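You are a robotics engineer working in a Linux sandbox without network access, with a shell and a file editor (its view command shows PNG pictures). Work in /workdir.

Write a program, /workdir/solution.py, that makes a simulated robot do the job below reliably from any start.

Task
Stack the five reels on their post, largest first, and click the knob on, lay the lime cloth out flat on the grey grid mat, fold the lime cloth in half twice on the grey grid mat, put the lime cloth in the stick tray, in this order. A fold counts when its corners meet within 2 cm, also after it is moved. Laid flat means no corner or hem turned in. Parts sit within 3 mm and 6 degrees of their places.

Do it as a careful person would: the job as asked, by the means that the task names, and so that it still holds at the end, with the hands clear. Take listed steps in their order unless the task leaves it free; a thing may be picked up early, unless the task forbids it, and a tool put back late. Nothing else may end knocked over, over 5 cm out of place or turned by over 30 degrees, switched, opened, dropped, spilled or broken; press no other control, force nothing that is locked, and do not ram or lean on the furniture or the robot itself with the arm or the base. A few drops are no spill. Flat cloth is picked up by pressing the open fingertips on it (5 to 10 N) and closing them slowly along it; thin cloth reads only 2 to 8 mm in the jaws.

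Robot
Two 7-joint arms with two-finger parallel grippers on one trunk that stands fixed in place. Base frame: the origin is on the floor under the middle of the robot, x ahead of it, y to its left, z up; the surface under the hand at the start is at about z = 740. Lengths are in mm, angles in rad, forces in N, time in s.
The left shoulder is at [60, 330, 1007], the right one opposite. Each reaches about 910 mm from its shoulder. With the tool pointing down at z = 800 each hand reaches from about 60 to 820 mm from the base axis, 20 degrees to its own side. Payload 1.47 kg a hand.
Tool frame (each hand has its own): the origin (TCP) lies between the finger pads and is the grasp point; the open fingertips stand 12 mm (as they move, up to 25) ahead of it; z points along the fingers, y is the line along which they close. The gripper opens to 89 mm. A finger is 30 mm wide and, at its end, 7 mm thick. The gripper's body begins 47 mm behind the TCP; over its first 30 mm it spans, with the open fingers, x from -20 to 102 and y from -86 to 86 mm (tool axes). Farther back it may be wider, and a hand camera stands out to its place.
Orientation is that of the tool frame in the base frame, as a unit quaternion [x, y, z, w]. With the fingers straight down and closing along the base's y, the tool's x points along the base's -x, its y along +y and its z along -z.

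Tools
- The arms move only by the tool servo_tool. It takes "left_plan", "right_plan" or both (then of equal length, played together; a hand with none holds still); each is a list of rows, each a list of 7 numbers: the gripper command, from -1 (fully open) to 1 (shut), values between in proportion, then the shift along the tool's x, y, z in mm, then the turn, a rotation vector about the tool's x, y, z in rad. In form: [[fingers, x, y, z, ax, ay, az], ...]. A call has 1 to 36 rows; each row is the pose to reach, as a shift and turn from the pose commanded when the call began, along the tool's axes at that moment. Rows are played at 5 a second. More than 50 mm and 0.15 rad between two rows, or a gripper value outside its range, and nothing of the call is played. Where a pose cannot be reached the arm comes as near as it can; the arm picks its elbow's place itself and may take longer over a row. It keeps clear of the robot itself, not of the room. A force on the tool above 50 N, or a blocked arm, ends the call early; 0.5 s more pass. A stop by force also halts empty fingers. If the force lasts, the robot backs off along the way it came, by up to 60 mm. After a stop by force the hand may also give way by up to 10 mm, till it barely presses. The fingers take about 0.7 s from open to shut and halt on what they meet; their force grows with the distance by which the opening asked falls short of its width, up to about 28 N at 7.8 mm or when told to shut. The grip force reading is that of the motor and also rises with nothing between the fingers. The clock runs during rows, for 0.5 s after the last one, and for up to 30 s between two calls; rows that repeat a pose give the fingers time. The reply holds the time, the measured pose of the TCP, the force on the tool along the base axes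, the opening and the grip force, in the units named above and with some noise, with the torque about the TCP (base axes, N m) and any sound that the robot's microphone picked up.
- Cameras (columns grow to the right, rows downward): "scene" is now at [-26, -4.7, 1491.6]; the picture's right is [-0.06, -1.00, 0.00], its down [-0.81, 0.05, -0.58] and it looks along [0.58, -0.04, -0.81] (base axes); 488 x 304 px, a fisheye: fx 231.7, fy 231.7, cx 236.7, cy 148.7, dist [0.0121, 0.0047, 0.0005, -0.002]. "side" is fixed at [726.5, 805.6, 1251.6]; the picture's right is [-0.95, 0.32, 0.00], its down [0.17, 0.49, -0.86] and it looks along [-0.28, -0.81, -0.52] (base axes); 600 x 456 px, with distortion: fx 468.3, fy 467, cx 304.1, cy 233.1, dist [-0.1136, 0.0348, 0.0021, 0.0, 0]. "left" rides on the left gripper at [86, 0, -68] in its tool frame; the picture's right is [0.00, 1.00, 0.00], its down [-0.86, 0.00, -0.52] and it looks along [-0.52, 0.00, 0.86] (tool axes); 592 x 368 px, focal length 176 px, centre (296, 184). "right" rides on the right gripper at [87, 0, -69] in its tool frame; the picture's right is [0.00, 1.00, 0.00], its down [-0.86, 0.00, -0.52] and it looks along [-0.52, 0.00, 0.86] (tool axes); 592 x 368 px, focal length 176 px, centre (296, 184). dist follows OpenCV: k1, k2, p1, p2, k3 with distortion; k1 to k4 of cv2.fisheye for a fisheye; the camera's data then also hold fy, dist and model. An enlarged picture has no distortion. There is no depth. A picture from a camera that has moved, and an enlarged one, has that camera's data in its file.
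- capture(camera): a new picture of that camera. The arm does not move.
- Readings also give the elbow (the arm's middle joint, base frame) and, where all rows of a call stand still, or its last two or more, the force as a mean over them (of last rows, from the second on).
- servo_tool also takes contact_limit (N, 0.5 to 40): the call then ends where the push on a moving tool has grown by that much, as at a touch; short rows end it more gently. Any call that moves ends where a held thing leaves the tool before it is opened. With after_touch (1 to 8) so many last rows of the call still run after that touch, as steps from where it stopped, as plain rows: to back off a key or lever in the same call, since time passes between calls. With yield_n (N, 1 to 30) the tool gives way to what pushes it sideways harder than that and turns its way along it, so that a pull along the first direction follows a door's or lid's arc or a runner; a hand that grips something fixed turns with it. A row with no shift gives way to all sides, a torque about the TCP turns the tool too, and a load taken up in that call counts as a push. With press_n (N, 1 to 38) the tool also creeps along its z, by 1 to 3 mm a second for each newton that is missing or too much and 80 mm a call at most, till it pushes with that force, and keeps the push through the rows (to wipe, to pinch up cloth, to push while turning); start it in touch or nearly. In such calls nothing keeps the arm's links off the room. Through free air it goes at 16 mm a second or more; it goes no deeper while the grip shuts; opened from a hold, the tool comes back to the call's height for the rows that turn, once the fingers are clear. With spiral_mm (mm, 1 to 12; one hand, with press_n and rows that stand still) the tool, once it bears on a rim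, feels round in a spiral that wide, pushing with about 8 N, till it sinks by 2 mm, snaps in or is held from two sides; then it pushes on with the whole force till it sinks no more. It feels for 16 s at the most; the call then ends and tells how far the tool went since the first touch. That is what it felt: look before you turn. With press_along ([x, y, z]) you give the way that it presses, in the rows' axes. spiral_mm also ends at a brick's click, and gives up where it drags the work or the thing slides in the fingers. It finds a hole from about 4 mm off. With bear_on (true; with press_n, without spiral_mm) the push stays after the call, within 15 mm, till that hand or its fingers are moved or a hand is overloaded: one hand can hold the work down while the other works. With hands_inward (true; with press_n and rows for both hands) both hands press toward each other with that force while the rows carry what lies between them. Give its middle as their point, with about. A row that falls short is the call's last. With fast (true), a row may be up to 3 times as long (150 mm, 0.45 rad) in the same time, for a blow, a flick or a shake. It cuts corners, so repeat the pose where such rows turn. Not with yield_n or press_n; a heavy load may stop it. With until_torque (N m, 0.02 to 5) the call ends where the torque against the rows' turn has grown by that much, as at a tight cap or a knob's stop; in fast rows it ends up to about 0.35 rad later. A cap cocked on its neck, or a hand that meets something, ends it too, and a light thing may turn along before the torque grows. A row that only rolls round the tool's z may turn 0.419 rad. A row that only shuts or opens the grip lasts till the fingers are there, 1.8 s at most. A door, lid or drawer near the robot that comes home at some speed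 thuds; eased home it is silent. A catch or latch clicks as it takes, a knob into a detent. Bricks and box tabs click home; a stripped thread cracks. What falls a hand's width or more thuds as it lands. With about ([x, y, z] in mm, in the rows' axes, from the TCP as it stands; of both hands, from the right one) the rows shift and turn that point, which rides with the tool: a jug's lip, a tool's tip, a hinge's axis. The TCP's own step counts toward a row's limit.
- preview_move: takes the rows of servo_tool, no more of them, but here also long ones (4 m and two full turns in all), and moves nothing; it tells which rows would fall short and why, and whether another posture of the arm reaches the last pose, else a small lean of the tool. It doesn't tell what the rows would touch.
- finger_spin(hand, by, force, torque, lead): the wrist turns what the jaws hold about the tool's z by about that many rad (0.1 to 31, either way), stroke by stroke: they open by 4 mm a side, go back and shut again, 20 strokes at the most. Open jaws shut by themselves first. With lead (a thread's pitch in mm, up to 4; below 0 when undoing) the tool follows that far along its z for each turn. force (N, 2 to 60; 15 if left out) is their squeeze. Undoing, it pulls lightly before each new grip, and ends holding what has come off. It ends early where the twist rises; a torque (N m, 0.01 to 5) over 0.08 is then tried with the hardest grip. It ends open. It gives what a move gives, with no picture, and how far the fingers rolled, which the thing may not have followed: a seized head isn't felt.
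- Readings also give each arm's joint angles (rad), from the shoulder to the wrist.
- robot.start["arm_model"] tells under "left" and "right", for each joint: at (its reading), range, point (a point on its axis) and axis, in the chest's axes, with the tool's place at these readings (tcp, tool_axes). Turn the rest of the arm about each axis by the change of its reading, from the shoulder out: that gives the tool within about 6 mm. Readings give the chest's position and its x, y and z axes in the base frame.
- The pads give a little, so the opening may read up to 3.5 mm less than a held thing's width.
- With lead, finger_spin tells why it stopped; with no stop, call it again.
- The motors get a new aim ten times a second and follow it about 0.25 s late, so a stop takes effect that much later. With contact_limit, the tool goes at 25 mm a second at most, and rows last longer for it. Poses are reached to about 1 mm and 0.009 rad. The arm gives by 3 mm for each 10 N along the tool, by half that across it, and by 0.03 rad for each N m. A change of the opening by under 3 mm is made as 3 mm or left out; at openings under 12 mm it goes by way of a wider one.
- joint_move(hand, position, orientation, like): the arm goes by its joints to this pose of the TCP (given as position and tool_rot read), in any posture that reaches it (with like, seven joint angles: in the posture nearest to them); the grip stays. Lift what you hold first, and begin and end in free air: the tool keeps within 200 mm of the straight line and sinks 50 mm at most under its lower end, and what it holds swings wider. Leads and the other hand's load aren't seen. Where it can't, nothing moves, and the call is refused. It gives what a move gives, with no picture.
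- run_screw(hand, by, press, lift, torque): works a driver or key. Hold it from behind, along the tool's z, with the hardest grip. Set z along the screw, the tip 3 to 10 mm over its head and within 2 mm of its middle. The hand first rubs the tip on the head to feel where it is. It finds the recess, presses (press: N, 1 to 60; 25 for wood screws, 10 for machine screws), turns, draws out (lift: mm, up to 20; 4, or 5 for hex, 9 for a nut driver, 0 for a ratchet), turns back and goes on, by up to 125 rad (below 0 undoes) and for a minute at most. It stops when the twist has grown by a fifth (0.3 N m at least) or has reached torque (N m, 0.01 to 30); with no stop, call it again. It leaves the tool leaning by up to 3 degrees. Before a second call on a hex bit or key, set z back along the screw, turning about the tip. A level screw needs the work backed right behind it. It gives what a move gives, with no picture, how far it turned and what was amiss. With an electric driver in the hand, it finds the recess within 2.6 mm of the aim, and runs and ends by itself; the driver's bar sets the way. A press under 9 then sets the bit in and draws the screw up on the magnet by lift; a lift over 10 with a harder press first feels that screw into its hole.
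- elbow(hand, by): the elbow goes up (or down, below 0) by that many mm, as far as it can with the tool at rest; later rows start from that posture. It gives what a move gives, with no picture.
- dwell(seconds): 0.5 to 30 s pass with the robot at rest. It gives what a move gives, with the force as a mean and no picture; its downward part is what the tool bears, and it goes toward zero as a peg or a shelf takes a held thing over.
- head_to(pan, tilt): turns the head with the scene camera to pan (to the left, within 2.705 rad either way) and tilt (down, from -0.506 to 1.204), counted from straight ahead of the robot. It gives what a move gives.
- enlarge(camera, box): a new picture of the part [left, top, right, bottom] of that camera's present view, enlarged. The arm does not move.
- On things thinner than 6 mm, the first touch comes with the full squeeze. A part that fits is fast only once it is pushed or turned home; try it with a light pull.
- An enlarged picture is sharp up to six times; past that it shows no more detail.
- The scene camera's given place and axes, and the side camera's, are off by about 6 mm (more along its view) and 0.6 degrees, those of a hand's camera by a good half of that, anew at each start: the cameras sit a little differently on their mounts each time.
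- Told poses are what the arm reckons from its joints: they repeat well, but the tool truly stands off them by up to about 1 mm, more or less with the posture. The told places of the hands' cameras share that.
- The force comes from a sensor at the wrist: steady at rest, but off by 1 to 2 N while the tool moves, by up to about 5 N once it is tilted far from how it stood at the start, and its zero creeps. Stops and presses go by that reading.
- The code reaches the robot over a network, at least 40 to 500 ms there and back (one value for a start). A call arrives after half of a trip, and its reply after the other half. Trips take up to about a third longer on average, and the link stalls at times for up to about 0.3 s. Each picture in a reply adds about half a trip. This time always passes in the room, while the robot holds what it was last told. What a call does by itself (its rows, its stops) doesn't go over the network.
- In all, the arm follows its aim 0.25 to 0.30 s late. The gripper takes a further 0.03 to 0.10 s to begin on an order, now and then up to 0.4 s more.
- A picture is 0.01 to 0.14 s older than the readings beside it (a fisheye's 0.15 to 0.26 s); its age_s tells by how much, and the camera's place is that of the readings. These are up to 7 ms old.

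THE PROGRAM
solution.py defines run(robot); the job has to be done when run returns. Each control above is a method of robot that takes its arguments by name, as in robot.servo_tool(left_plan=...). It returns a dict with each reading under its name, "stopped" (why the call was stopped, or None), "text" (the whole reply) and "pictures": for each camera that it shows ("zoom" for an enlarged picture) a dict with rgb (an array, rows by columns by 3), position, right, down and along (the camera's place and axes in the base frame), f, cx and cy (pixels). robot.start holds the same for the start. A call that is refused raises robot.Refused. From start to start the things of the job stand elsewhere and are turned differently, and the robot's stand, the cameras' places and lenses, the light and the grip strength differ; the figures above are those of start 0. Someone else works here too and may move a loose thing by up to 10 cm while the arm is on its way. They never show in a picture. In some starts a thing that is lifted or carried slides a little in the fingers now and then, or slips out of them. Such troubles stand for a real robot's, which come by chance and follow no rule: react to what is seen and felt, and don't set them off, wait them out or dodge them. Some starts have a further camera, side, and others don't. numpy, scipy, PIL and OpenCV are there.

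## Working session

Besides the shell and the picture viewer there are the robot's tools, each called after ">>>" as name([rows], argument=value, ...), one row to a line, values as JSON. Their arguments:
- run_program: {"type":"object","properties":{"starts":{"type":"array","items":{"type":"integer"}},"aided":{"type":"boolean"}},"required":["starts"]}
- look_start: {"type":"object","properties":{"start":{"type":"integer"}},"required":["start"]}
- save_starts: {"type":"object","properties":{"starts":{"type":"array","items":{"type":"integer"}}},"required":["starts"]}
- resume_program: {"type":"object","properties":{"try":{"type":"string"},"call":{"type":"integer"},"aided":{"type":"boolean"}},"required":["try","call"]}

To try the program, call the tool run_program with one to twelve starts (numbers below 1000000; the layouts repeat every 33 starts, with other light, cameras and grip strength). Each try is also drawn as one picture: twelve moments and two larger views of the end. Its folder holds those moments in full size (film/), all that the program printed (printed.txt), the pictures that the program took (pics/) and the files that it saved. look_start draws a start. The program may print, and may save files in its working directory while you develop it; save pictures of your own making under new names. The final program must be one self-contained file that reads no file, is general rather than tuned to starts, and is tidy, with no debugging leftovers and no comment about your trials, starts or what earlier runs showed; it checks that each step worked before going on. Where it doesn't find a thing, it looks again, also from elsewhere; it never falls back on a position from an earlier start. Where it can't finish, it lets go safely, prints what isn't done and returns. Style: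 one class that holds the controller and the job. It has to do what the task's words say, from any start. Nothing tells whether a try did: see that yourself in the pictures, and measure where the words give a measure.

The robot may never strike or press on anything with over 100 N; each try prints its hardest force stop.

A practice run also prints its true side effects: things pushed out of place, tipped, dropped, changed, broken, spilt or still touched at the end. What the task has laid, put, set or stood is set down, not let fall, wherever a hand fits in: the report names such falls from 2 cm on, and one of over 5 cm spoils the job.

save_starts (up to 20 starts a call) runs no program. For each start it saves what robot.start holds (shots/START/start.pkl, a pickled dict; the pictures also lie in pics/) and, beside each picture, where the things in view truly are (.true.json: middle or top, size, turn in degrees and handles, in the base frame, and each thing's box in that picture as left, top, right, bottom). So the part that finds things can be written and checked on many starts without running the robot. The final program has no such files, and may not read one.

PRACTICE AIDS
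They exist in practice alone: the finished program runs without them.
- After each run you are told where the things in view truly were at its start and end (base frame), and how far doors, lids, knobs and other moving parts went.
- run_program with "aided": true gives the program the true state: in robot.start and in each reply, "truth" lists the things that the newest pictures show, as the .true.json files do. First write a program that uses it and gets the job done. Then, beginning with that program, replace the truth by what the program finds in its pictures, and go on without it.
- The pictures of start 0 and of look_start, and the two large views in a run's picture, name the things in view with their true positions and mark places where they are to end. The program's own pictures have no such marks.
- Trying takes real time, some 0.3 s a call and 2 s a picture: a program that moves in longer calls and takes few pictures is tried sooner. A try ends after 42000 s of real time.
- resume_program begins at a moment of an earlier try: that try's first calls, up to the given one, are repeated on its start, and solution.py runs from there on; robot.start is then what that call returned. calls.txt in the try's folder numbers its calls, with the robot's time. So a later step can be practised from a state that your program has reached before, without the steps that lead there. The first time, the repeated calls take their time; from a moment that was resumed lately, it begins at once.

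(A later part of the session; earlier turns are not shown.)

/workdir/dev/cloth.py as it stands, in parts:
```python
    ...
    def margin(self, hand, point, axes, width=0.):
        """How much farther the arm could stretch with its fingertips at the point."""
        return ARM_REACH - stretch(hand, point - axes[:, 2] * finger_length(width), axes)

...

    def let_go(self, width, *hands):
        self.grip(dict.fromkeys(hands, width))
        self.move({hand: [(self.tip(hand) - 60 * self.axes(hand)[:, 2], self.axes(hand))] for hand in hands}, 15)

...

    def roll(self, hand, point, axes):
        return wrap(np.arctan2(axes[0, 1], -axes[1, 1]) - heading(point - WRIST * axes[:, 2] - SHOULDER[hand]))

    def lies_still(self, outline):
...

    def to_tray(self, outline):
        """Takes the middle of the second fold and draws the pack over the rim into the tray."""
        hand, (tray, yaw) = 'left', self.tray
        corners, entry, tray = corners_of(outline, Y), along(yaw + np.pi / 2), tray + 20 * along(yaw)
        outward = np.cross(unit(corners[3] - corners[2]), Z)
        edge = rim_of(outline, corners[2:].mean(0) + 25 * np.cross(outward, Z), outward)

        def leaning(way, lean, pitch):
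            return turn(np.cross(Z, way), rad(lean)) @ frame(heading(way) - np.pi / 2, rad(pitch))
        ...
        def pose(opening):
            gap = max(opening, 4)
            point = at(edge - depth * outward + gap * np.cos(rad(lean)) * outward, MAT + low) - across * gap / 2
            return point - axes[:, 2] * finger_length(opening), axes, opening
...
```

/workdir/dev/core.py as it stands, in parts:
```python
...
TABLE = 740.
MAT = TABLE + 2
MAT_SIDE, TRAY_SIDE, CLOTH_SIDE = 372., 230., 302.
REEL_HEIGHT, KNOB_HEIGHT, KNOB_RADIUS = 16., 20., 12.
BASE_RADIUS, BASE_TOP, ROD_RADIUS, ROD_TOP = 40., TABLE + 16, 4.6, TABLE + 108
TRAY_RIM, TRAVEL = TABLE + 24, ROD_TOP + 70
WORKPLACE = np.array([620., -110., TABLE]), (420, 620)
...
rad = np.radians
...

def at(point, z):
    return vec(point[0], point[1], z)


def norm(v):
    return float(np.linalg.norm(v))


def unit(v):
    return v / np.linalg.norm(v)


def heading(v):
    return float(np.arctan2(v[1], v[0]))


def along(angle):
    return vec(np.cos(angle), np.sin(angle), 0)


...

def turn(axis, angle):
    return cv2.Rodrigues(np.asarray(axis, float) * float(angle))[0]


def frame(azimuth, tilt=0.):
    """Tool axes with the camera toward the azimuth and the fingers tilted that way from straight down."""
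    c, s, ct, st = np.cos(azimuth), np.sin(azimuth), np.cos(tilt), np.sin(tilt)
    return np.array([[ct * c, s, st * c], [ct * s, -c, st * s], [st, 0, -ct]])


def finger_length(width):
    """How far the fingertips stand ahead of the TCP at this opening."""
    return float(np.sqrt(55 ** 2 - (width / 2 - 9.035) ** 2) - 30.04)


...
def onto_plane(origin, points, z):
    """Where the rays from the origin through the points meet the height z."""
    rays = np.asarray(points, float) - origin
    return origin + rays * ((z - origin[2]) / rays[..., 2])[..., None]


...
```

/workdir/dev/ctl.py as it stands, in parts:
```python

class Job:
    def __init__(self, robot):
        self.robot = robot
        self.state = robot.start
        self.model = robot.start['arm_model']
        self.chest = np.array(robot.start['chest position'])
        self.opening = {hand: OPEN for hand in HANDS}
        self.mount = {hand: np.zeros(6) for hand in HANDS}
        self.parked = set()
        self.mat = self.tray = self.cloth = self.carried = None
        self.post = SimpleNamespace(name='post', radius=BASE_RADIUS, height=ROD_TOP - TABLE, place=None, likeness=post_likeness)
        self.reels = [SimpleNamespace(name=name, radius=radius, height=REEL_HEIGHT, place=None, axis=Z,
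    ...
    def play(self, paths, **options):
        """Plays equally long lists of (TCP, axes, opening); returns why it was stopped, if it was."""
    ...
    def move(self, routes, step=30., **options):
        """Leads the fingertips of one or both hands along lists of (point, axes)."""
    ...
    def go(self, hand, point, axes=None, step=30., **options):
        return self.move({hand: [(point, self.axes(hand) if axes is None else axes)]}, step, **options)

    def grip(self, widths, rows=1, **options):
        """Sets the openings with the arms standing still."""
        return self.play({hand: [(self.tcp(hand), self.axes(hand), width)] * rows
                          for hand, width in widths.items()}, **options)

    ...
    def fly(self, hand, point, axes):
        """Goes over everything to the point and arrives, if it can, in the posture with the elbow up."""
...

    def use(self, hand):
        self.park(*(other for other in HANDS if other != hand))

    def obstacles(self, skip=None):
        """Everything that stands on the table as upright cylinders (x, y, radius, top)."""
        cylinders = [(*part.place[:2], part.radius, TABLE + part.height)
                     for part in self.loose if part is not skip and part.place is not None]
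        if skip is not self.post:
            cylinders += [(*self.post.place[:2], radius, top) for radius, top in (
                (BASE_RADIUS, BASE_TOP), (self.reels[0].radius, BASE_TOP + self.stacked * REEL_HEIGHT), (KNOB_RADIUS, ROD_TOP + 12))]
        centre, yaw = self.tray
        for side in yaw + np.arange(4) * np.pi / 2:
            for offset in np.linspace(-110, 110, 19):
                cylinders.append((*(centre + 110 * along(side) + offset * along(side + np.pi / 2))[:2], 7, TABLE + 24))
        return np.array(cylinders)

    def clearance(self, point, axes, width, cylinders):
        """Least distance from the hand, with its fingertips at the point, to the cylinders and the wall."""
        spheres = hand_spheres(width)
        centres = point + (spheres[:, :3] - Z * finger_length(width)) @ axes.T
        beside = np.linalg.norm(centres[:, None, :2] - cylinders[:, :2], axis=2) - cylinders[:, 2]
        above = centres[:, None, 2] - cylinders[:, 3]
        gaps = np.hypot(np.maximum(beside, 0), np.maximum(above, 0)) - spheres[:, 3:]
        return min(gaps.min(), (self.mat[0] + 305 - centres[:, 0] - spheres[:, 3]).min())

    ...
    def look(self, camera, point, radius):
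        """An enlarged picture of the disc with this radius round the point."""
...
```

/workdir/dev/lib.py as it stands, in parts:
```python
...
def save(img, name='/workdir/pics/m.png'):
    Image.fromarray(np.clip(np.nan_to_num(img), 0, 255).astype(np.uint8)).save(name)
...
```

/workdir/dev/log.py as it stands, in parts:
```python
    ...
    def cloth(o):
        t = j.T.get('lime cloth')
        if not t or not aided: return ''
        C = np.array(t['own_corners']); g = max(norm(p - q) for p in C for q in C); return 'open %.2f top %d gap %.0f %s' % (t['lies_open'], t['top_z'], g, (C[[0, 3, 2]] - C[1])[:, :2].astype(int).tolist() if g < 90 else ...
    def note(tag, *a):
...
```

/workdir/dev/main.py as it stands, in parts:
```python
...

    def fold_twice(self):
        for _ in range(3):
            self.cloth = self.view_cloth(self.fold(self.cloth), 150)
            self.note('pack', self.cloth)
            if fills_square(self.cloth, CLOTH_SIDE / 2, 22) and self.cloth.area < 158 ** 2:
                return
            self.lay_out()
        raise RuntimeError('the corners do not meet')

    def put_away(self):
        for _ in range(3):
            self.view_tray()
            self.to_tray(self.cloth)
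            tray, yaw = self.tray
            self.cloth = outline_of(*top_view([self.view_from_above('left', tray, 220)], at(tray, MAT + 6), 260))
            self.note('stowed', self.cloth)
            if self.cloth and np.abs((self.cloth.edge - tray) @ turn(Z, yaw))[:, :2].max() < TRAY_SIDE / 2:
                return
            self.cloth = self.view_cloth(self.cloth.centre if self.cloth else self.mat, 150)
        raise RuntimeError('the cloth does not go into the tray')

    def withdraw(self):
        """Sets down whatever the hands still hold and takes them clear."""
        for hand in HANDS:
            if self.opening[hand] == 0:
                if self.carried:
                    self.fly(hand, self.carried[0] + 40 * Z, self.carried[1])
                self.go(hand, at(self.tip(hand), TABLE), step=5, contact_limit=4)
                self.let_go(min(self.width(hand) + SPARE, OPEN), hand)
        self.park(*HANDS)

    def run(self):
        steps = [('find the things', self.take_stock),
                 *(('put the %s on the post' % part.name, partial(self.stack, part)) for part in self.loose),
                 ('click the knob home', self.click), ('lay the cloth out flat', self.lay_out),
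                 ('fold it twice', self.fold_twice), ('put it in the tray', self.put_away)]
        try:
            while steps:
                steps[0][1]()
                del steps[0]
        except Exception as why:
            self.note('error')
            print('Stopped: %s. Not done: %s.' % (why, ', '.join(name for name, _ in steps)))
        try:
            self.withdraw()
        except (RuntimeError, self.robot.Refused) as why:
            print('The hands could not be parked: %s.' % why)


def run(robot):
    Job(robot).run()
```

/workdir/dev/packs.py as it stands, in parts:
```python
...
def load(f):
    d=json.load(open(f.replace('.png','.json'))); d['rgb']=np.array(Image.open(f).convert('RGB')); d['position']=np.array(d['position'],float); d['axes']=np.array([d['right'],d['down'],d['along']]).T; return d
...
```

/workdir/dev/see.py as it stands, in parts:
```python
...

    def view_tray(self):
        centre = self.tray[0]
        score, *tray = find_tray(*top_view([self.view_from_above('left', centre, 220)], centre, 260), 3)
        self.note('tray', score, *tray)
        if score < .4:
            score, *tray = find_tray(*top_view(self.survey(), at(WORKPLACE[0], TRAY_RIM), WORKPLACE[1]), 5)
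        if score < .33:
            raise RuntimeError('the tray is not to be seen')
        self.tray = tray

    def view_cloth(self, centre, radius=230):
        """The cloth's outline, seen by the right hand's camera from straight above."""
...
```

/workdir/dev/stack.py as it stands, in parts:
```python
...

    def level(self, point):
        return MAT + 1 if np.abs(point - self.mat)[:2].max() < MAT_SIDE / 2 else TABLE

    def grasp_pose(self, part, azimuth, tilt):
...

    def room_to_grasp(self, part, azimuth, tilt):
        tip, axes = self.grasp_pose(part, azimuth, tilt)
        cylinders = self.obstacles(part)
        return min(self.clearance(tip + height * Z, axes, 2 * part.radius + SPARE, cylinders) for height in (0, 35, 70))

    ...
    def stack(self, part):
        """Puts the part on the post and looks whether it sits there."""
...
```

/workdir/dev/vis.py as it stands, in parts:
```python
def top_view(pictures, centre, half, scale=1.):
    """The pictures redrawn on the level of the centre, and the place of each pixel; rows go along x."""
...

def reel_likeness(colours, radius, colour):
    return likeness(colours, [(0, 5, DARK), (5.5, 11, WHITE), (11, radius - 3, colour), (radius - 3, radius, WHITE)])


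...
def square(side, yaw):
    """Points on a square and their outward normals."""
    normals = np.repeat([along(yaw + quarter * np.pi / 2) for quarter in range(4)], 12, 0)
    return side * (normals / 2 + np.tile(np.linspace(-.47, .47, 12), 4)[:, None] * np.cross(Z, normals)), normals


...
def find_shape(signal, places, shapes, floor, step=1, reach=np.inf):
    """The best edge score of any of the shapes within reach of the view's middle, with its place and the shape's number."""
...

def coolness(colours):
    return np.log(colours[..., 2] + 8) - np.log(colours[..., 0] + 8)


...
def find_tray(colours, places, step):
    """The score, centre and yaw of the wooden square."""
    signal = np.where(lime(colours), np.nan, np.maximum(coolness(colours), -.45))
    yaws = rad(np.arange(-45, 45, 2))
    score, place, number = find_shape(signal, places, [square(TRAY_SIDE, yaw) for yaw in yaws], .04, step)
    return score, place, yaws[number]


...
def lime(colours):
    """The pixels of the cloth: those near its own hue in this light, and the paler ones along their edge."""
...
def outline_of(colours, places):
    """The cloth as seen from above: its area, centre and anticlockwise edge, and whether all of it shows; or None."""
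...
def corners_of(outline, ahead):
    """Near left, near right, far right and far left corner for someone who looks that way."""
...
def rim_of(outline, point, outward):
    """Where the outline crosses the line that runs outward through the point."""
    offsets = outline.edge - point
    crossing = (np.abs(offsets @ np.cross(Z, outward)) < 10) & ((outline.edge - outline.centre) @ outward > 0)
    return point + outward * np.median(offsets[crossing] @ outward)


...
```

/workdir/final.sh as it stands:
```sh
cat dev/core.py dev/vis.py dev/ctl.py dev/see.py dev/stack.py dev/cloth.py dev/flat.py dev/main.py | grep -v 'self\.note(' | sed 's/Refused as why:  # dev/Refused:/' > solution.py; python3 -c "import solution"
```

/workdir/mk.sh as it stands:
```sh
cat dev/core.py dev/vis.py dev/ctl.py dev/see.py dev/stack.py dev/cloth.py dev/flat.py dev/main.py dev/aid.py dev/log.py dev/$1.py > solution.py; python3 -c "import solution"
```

```bash
cd /workdir
python3 - <<'E'
import re
p='dev/cloth.py'; s=open(p).read()
a=s.index('    def to_tray(')
new='''    def to_tray(self, outline, depth):
        """Takes the middle of the second fold, this deep and from outside, and draws the pack over the rim into the tray."""
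        hand, (tray, yaw) = 'left', self.tray
        corners, entry, tray = corners_of(outline, Y), along(yaw + np.pi / 2), tray + 20 * along(yaw)
        outward = np.cross(unit(corners[3] - corners[2]), Z)
        edge = rim_of(outline, corners[2:].mean(0) + 25 * np.cross(outward, Z), outward)

        def leaning(point, way, lean, width=0.):
            options = [turn(np.cross(Z, way), lean) @ frame(heading(way) - np.pi / 2, pitch) for pitch in rad(np.arange(0, 37, 3))]
            return next((axes for axes in options if self.margin(hand, point, axes, width) > 10), options[-1])
        lean = rad(45)
        width = (depth + 9) / np.cos(lean)
        axes = leaning(edge, outward, lean, width)
        across = axes[:, 1] * np.sign(axes[:, 1] @ outward)
        low = MAT + .5 + 7 * np.sin(lean) + 15 * axes[2, 0] / np.cos(lean)

        def tip_for(opening):
            gap = max(opening, 4)
            return at(edge + (gap * np.cos(lean) - depth) * outward, low) - across * gap / 2
        self.use(hand)
        self.fly(hand, tip_for(width) + 50 * Z, axes)
        self.grip({hand: width})
        self.go(hand, tip_for(width), axes, 15)
        self.play({hand: [(tip_for(opening) - axes[:, 2] * finger_length(opening), axes, opening)
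                          for opening in (*np.linspace(width, 14, int((width - 10) / 3.5)), 7, 0, 0)]})
        tip, before = self.tip(hand), at(tray, MAT) - (TRAY_SIDE / 2 + 35) * entry
        way = unit(at(before - 25 * entry - tip, 0))
        stops = [(tip + 15 * outward, 14, outward, 30), (tip + 40 * way, 14, way, 30), (before - 35 * entry, 20, way, 30)]
        stops += [(tray + run * entry, height, entry, degrees) for run, height, degrees in
                  ((-150, 40, 35), (-60, 40, 35), (0, 30, 35), (35, 28, 30), (58, 14, 30))]
        route = [(at(point, MAT + height), leaning(at(point, MAT + height), way, rad(degrees)))
                 for point, height, way, degrees in stops]
        if self.width(hand) > 1 and not self.move({hand: route[:3]}, 12):
            self.move({hand: route[3:]}, 12)
        self.let_go(22, hand)
'''
open(p,'w').write(s[:a]+new)
p='dev/main.py'; s=open(p).read()
a=s.index('    def put_away('); b=s.index('    def withdraw(')
new='''    def put_away(self):
        """Brings the pack into the tray and looks whether it lies there, still folded."""
        self.view_tray()
        for depth in (22, 25, 28):
            self.to_tray(self.cloth, depth)
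            self.view_tray()
            tray, yaw = self.tray
            self.cloth = outline_of(*top_view([self.look('left', at(tray, MAT), 220)], at(tray, MAT + 6), 260))
            self.note('stowed', self.cloth)
            if self.cloth and np.abs((self.cloth.edge - tray) @ turn(Z, yaw))[:, :2].max() < TRAY_SIDE / 2:
                if self.cloth.area > (CLOTH_SIDE / 2 + 4) ** 2:
                    raise RuntimeError('the layers have shifted on the way into the tray')
                return
            self.cloth = self.view_cloth(self.cloth.centre if self.cloth else self.mat, 150)
        raise RuntimeError('the cloth does not go into the tray')

'''
open(p,'w').write(s[:a]+new+s[b:])
E
cat dev/lib.py; sh mk.sh e43
cat > /tmp/t1.py <<'E'
import sys,glob; sys.path.insert(0,'/workdir/dev')
from packs import *
for d in sorted(glob.glob('/workdir/runs/085_start*')+glob.glob('/workdir/runs/069_start*')):
    fs=sorted(glob.glob(d+'/pics/*_zoom.png'),key=lambda f:int(f.split('/')[-1].split('_')[0]))
    r=[]
    for f in fs[-2:]:
        p=load(f); c=onto_plane(p['position'],p['position']+p['axes']@np.array([(p['rgb'].shape[1]/2-p['cx'])/p['f'],(p['rgb'].shape[0]/2-p['cy'])/p['f'],1]),764)
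        s,pl,y=find_tray(*top_view([p],c,260),3); r.append('%.2f %s %.0f'%(s,pl[:2].round(),np.degrees(y)))
    o=outline_of(*top_view([p],at(c,748),260))
    print(d[-12:],*r,o and round(o.area**.5,1))
# pitch identity
for pitch in (0,12,30):
    a=turn(np.cross(Z,Y),rad(45))@frame(0,rad(pitch)); print(a[2,0]/np.cos(rad(45)),np.sin(rad(pitch)))
E
python3 /tmp/t1.py
```

```text
import pickle, sys, glob
src = ''.join(open('/workdir/dev/%s.py' % n).read() for n in ('core', 'vis'))
exec(src)
from PIL import Image
np.set_printoptions(precision=1, suppress=True, linewidth=200)
def save(img, name='/workdir/pics/m.png'):
    Image.fromarray(np.clip(np.nan_to_num(img), 0, 255).astype(np.uint8)).save(name)
def mosaic(pics, z=756):
    xs, ys = np.arange(230, 1000.), np.arange(-680, 480.)
    x, y = np.meshgrid(xs, ys, indexing='ij'); places = np.stack([x, y, np.full_like(x, z)], -1)
    out = np.full(places.shape, np.nan, np.float32); best = np.full(x.shape, -1e9)
    for p in pics:
        c = sample(p, places); u, v = project(p, places); h, w = p['rgb'].shape[:2]
        m = np.minimum(np.minimum(u, w - u), np.minimum(v, h - v)); take = (m > best) & ~np.isnan(c[..., 0])
        out[take] = c[take]; best[take] = m[take]
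    return out, places
069_start100 0.57 [697. 167.] -1 0.58 [697. 166.] -1 151.0
069_start101 0.64 [722. 146.] 3 0.64 [720. 147.] 3 149.3
069_start102 0.59 [672. 283.] -1 0.59 [669. 285.] -1 153.7
069_start103 0.61 [723. 174.] 3 0.58 [721. 171.] 3 149.0
069_start104 0.61 [662. 276.] -5 0.61 [663. 277.] -5 149.4
069_start105 0.62 [702. 286.] -1 0.62 [700. 286.] -1 150.7
069_start106 0.62 [598. 293.] 3 0.61 [598. 293.] 3 152.3
069_start107 0.62 [677. 280.] -1 0.62 [676. 280.] -1 151.8
069_start108 0.62 [764. 243.] -5 0.62 [765. 241.] -5 150.2
069_start110 0.59 [666. 281.] 3 0.61 [665. 282.] 3 146.9
069_start111 0.59 [679. 273.] -3 0.59 [678. 273.] -3 157.7
069_start112 0.58 [709. 175.] -3 0.58 [710. 177.] -3 146.9
085_start113 0.65 [714. 253.] 9 0.65 [715. 250.] 9 148.8
085_start114 0.60 [729. 137.] -1 0.59 [728. 135.] -1 146.4
085_start115 0.60 [769. 253.] 1 0.60 [770. 255.] 1 151.4
085_start116 0.39 [737. 139.] 5 0.40 [735. 140.] 5 150.1
085_start117 0.61 [734.  73.] 1 0.61 [735.  73.] 1 151.1
085_start118 0.06 [ 201. -318.] -17 0.06 [ 314. -242.] 5 10.0
085_start119 0.55 [704. 236.] -7 0.55 [705. 236.] -7 152.7
085_start120 0.60 [733. 294.] -1 0.60 [734. 295.] -1 147.4
085_start121 0.48 [773.  81.] -3 0.55 [774.  78.] -5 152.0
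085_start122 0.63 [692. 191.] 1 0.64 [690. 189.] 1 157.3
085_start123 0.56 [694. 292.] 5 0.57 [695. 290.] 5 147.6
085_start124 0.56 [730. 228.] -3 0.52 [729. 231.] -3 150.2
0.0 0.0
0.20791169081775934 0.20791169081775934
0.49999999999999994 0.49999999999999994
```

```bash
cd /workdir; cat > /tmp/t2.py <<'E'
import sys,glob; sys.path.insert(0,'/workdir/dev')
from packs import *
T=[]
for d in ('085_start116','085_start121'):
    fs=sorted(glob.glob('/workdir/runs/'+d+'/pics/*_zoom.png'),key=lambda f:int(f.split('/')[-1].split('_')[0]))
    print(fs[-4:])
    p=load(fs[-1]); c=onto_plane(p['position'],p['position']+p['axes']@np.array([(p['rgb'].shape[1]/2-p['cx'])/p['f'],(p['rgb'].shape[0]/2-p['cy'])/p['f'],1]),764)
    col,pl=top_view([p],c,200); sig=np.where(lime(col),np.nan,np.maximum(coolness(col),-.45))
    print(np.nanpercentile(coolness(col),[5,25,50,75,95]).round(2).tolist())
    T+=[np.nan_to_num(col)[::-1,::-1],np.repeat(np.nan_to_num((sig+.5)*400)[::-1,::-1,None],3,2)]
save(np.vstack([np.hstack(T[:2]),np.hstack(T[2:])]))
E
python3 /tmp/t2.py; grep -h tray runs/085_start116/printed.txt; grep -l "^tray" runs/0[6-9]*/printed.txt
```

```text
['/workdir/runs/085_start116/pics/270_zoom.png', '/workdir/runs/085_start116/pics/293_zoom.png', '/workdir/runs/085_start116/pics/297_zoom.png', '/workdir/runs/085_start116/pics/310_zoom.png']
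[-1.65, -0.69, -0.28, -0.17, 0.18]
['/workdir/runs/085_start121/pics/257_zoom.png', '/workdir/runs/085_start121/pics/280_zoom.png', '/workdir/runs/085_start121/pics/284_zoom.png', '/workdir/runs/085_start121/pics/297_zoom.png']
[-1.49, -0.58, -0.16, -0.11, 0.27]
tray 0.44 [741. 141.]
tray 0.43 [739. 142.]
runs/060_start14/printed.txt
runs/060_start20/printed.txt
runs/060_start22/printed.txt
runs/060_start28/printed.txt
runs/060_start31/printed.txt
runs/061_start14/printed.txt
runs/061_start20/printed.txt
runs/061_start22/printed.txt
runs/061_start28/printed.txt
runs/061_start31/printed.txt
runs/062_start36/printed.txt
runs/062_start38/printed.txt
runs/062_start41/printed.txt
runs/062_start44/printed.txt
runs/085_start116/printed.txt
runs/085_start121/printed.txt
```

View /workdir/pics/m.png

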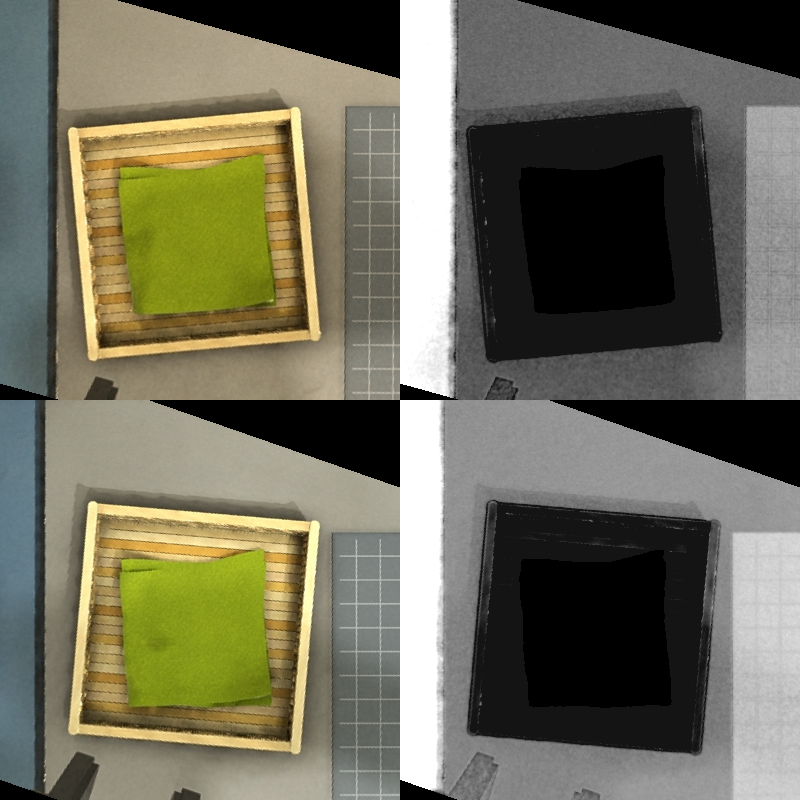

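```bash
cd /workdir; cat > /tmp/t3.py <<'E'
import sys,glob,json; sys.path.insert(0,'/workdir/dev')
from packs import *
from multiprocessing import Pool
def find_tray2(colours, places, step):
    signal = np.where(lime(colours), np.nan, coolness(colours))
    signal = np.maximum(signal, np.nanmedian(signal) - .3)
    yaws = rad(np.arange(-45, 45, 2))
    score, place, number = find_shape(signal, places, [square(TRAY_SIDE, yaw) for yaw in yaws], .04, step)
    return score, place, yaws[number]
def one(d):
    fs=sorted(glob.glob(d+'/pics/*_zoom.png'),key=lambda f:int(f.split('/')[-1].split('_')[0]))
    r=[]
    p=load(fs[-1]); c=onto_plane(p['position'],p['position']+p['axes']@np.array([(p['rgb'].shape[1]/2-p['cx'])/p['f'],(p['rgb'].shape[0]/2-p['cy'])/p['f'],1]),764)
    for tv,st in ((top_view([p],c,260),3),(top_view([load(f) for f in fs[:6]],at(WORKPLACE[0],TRAY_RIM),WORKPLACE[1]),5)):
      for fn in (find_tray,find_tray2):
        s,pl,y=fn(*tv,st); r.append('%.2f %d,%d'%(s,*pl[:2]))
    return d[-3:]+' '+' | '.join(r)
print('\n'.join(Pool(6).map(one,sorted(glob.glob('/workdir/runs/085_start*')+glob.glob('/workdir/runs/069_start*')))))
E
python3 /tmp/t3.py
```

```text
100 0.58 696,165 | 0.54 696,165 | 0.49 695,175 | 0.43 695,175
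101 0.64 720,146 | 0.59 720,146 | 0.56 715,165 | 0.45 720,160
102 0.59 669,285 | 0.50 669,282 | 0.45 660,290 | 0.42 665,285
103 0.58 721,171 | 0.54 721,171 | 0.49 695,190 | 0.42 700,195
104 0.61 663,276 | 0.57 663,276 | 0.52 670,275 | 0.47 670,275
105 0.62 699,286 | 0.58 699,286 | 0.51 680,290 | 0.44 685,295
106 0.61 598,293 | 0.56 598,293 | 0.65 585,295 | 0.59 585,295
107 0.62 676,279 | 0.57 676,279 | 0.60 665,280 | 0.51 665,280
108 0.62 764,240 | 0.57 764,240 | 0.59 750,220 | 0.50 755,225
110 0.61 665,281 | 0.58 665,281 | 0.56 660,270 | 0.52 660,275
111 0.59 678,273 | 0.49 678,270 | 0.49 665,265 | 0.45 665,265
112 0.58 709,176 | 0.57 709,176 | 0.47 710,180 | 0.48 710,180
113 0.65 714,249 | 0.60 714,252 | 0.53 715,250 | 0.46 725,250
114 0.59 728,135 | 0.56 728,135 | 0.59 720,140 | 0.47 725,140
115 0.60 770,254 | 0.54 767,251 | 0.59 750,250 | 0.56 750,250
116 0.40 735,139 | 0.48 735,139 | 0.52 710,155 | 0.52 710,155
117 0.61 735,73 | 0.57 735,73 | 0.42 735,70 | 0.40 735,70
118 0.06 314,-242 | 0.06 314,-242 | 0.54 725,145 | 0.46 725,145
119 0.55 705,236 | 0.51 705,236 | 0.55 685,230 | 0.53 685,230
120 0.60 734,295 | 0.58 734,295 | 0.41 735,305 | 0.47 725,305
121 0.55 773,78 | 0.52 773,78 | 0.56 745,80 | 0.54 745,80
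122 0.64 690,188 | 0.57 690,188 | 0.62 670,180 | 0.53 670,185
123 0.57 695,289 | 0.55 695,289 | 0.59 680,280 | 0.55 680,280
124 0.52 729,231 | 0.49 729,228 | 0.56 730,215 | 0.47 730,215
```

```bash
cd /workdir; cat > /tmp/t3.py <<'E'
import sys,glob,json; sys.path.insert(0,'/workdir/dev')
from packs import *
from multiprocessing import Pool
def ft(colours, places, step, off):
    signal = np.where(lime(colours), np.nan, coolness(colours))
    signal = np.maximum(signal, -.45 if off is None else min(-.45, np.nanmedian(signal) - off) if off>0 else np.nanmedian(signal) + off)
    yaws = rad(np.arange(-45, 45, 2))
    score, place, number = find_shape(signal, places, [square(TRAY_SIDE, yaw) for yaw in yaws], .04, step)
    shapes=[square(TRAY_SIDE, yaw) for yaw in yaws]
    far=np.linalg.norm(places-place,axis=2)<170
    s2=find_shape(np.where(far,np.nan,signal), places, shapes, .04, step)[0]
    return score, place, s2
OFF=(None,-.18,-.24,.2,.26)
def one(d):
    fs=sorted(glob.glob(d+'/pics/*_zoom.png'),key=lambda f:int(f.split('/')[-1].split('_')[0]))
    p=load(fs[-1]); c=onto_plane(p['position'],p['position']+p['axes']@np.array([(p['rgb'].shape[1]/2-p['cx'])/p['f'],(p['rgb'].shape[0]/2-p['cy'])/p['f'],1]),764)
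    return [[ft(*tv,st,o)[::2] for o in OFF] for tv,st in ((top_view([p],c,260),3),(top_view([load(f) for f in fs[:6]],at(WORKPLACE[0],TRAY_RIM),WORKPLACE[1]),5))]
D=[d for d in sorted(glob.glob('/workdir/runs/085_start*')+glob.glob('/workdir/runs/069_start*')+glob.glob('/workdir/runs/062_start*')) if '118' not in d]
R=np.array(Pool(6).map(one,D)); np.set_printoptions(precision=2)
for k in (0,1): print('min',R[:,k,:,0].min(0),'med',np.median(R[:,k,:,0],0),'false max',R[:,k,:,1].max(0))
E
python3 /tmp/t3.py
```

```text
min [0.4  0.3  0.4  0.4  0.44] med [0.6  0.39 0.5  0.6  0.6 ] false max [0.16 0.14 0.14 0.16 0.16]
min [0.41 0.29 0.35 0.41 0.42] med [0.55 0.36 0.42 0.55 0.55] false max [0.29 0.26 0.27 0.29 0.29]
```

```bash
cd /workdir; python3 - <<'E'
def sub(p,*pairs):
    s=open(p).read()
    for a,b in pairs:
        assert s.count(a)==1,(p,a,s.count(a)); s=s.replace(a,b)
    open(p,'w').write(s)
sub('dev/vis.py',
 ("    signal = np.where(lime(colours), np.nan, np.maximum(coolness(colours), -.45))\n",
  "    signal = np.where(lime(colours), np.nan, coolness(colours))\n    signal = np.maximum(signal, min(-.45, np.nanmedian(signal) - .3))\n"),
 ("def reel_likeness(colours, radius, colour):\n", 'def reel_likeness(colours, radius, colour):\n    """How surely a reel with its hole, white hub, ribbon and white rim lies at each pixel."""\n'),
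 ("def coolness(colours):\n", 'def coolness(colours):\n    """How much bluer than red the colours are: high on the mat, low on wood."""\n'))
sub('dev/see.py',("        if score < .4:\n","        if score < .3:\n"),
 ("    def view_tray(self):\n",'    def view_tray(self):\n        """Finds the tray from above or, if it is no longer there, from the head."""\n'))
sub('dev/core.py',
 ("MAT_SIDE, TRAY_SIDE, CLOTH_SIDE = 372., 230., 302.\n","MAT_SIDE, TRAY_SIDE, CLOTH_SIDE = 372., 230., 302.\nWALL_BEHIND_MAT = 305.\n"),
 ("class Job:\n",'class Job:\n    """The controller of both arms and the job. Poses are those of the fingertips, in mm in the base frame."""\n\n'),
 ("def at(point, z):\n",'def at(point, z):\n    """The point, brought to the height z."""\n'),
 ("def turn(axis, angle):\n",'def turn(axis, angle):\n    """The matrix of a rotation about the axis."""\n'))
sub('dev/ctl.py' if 'def obstacles' in open('dev/ctl.py').read() else 'dev/core.py',
 ("7, TABLE + 24))","7, TRAY_RIM))"),("self.mat[0] + 305 -","self.mat[0] + WALL_BEHIND_MAT -"),
 ("    def use(self, hand):\n",'    def use(self, hand):\n        """Makes room for this hand by parking the other."""\n'))
sub('dev/stack.py',("    def level(self, point):\n",'    def level(self, point):\n        """The height of what a part at this point stands on: the table, or the mat with the cloth."""\n'),
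 ("    def room_to_grasp(self, part, azimuth, tilt):\n",'    def room_to_grasp(self, part, azimuth, tilt):\n        """How far the hand stays from everything else on its way down to the part."""\n'))
sub('dev/cloth.py',("    def roll(self, hand, point, axes):\n",'    def roll(self, hand, point, axes):\n        """How far the wrist is rolled out of the arm\'s plane in this pose."""\n'),
 ("    def let_go(self, width, *hands):\n",'    def let_go(self, width, *hands):\n        """Opens the hands to the width and draws them back along their fingers."""\n'))
sub('dev/main.py',("    def fold_twice(self):\n",'    def fold_twice(self):\n        """Folds the cloth and looks whether a square of half its side has come of it."""\n'),
 ("    def run(self):\n",'    def run(self):\n        """Takes the steps in their order and tells what is left undone."""\n'))
E
sh final.sh; python3 -m pyflakes solution.py 2>&1 | head; awk 'length>130' solution.py | wc -l; wc -l solution.py; grep -n "note\b\|dev\b" solution.py; python3 - <<'E'
import re,ast
s=open('/workdir/solution.py').read(); t=ast.parse(s)
names=[n.name for n in ast.walk(t) if isinstance(n,ast.FunctionDef)]+[x.id for n in t.body if isinstance(n,ast.Assign) for tt in n.targets for x in ast.walk(tt) if isinstance(x,ast.Name)]
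print([n for n in names if len(re.findall(r'\b%s\b'%n,s))<2])
E
cp solution.py dev/final_094.py
```

```text
python3.13: No module named pyflakes
3
1192 solution.py
['__init__']
Traceback (most recent call last):
  File "<stdin>", line 13, in <module>
  File "<stdin>", line 4, in sub
AssertionError: ('dev/core.py', 'class Job:\n', 0)
```

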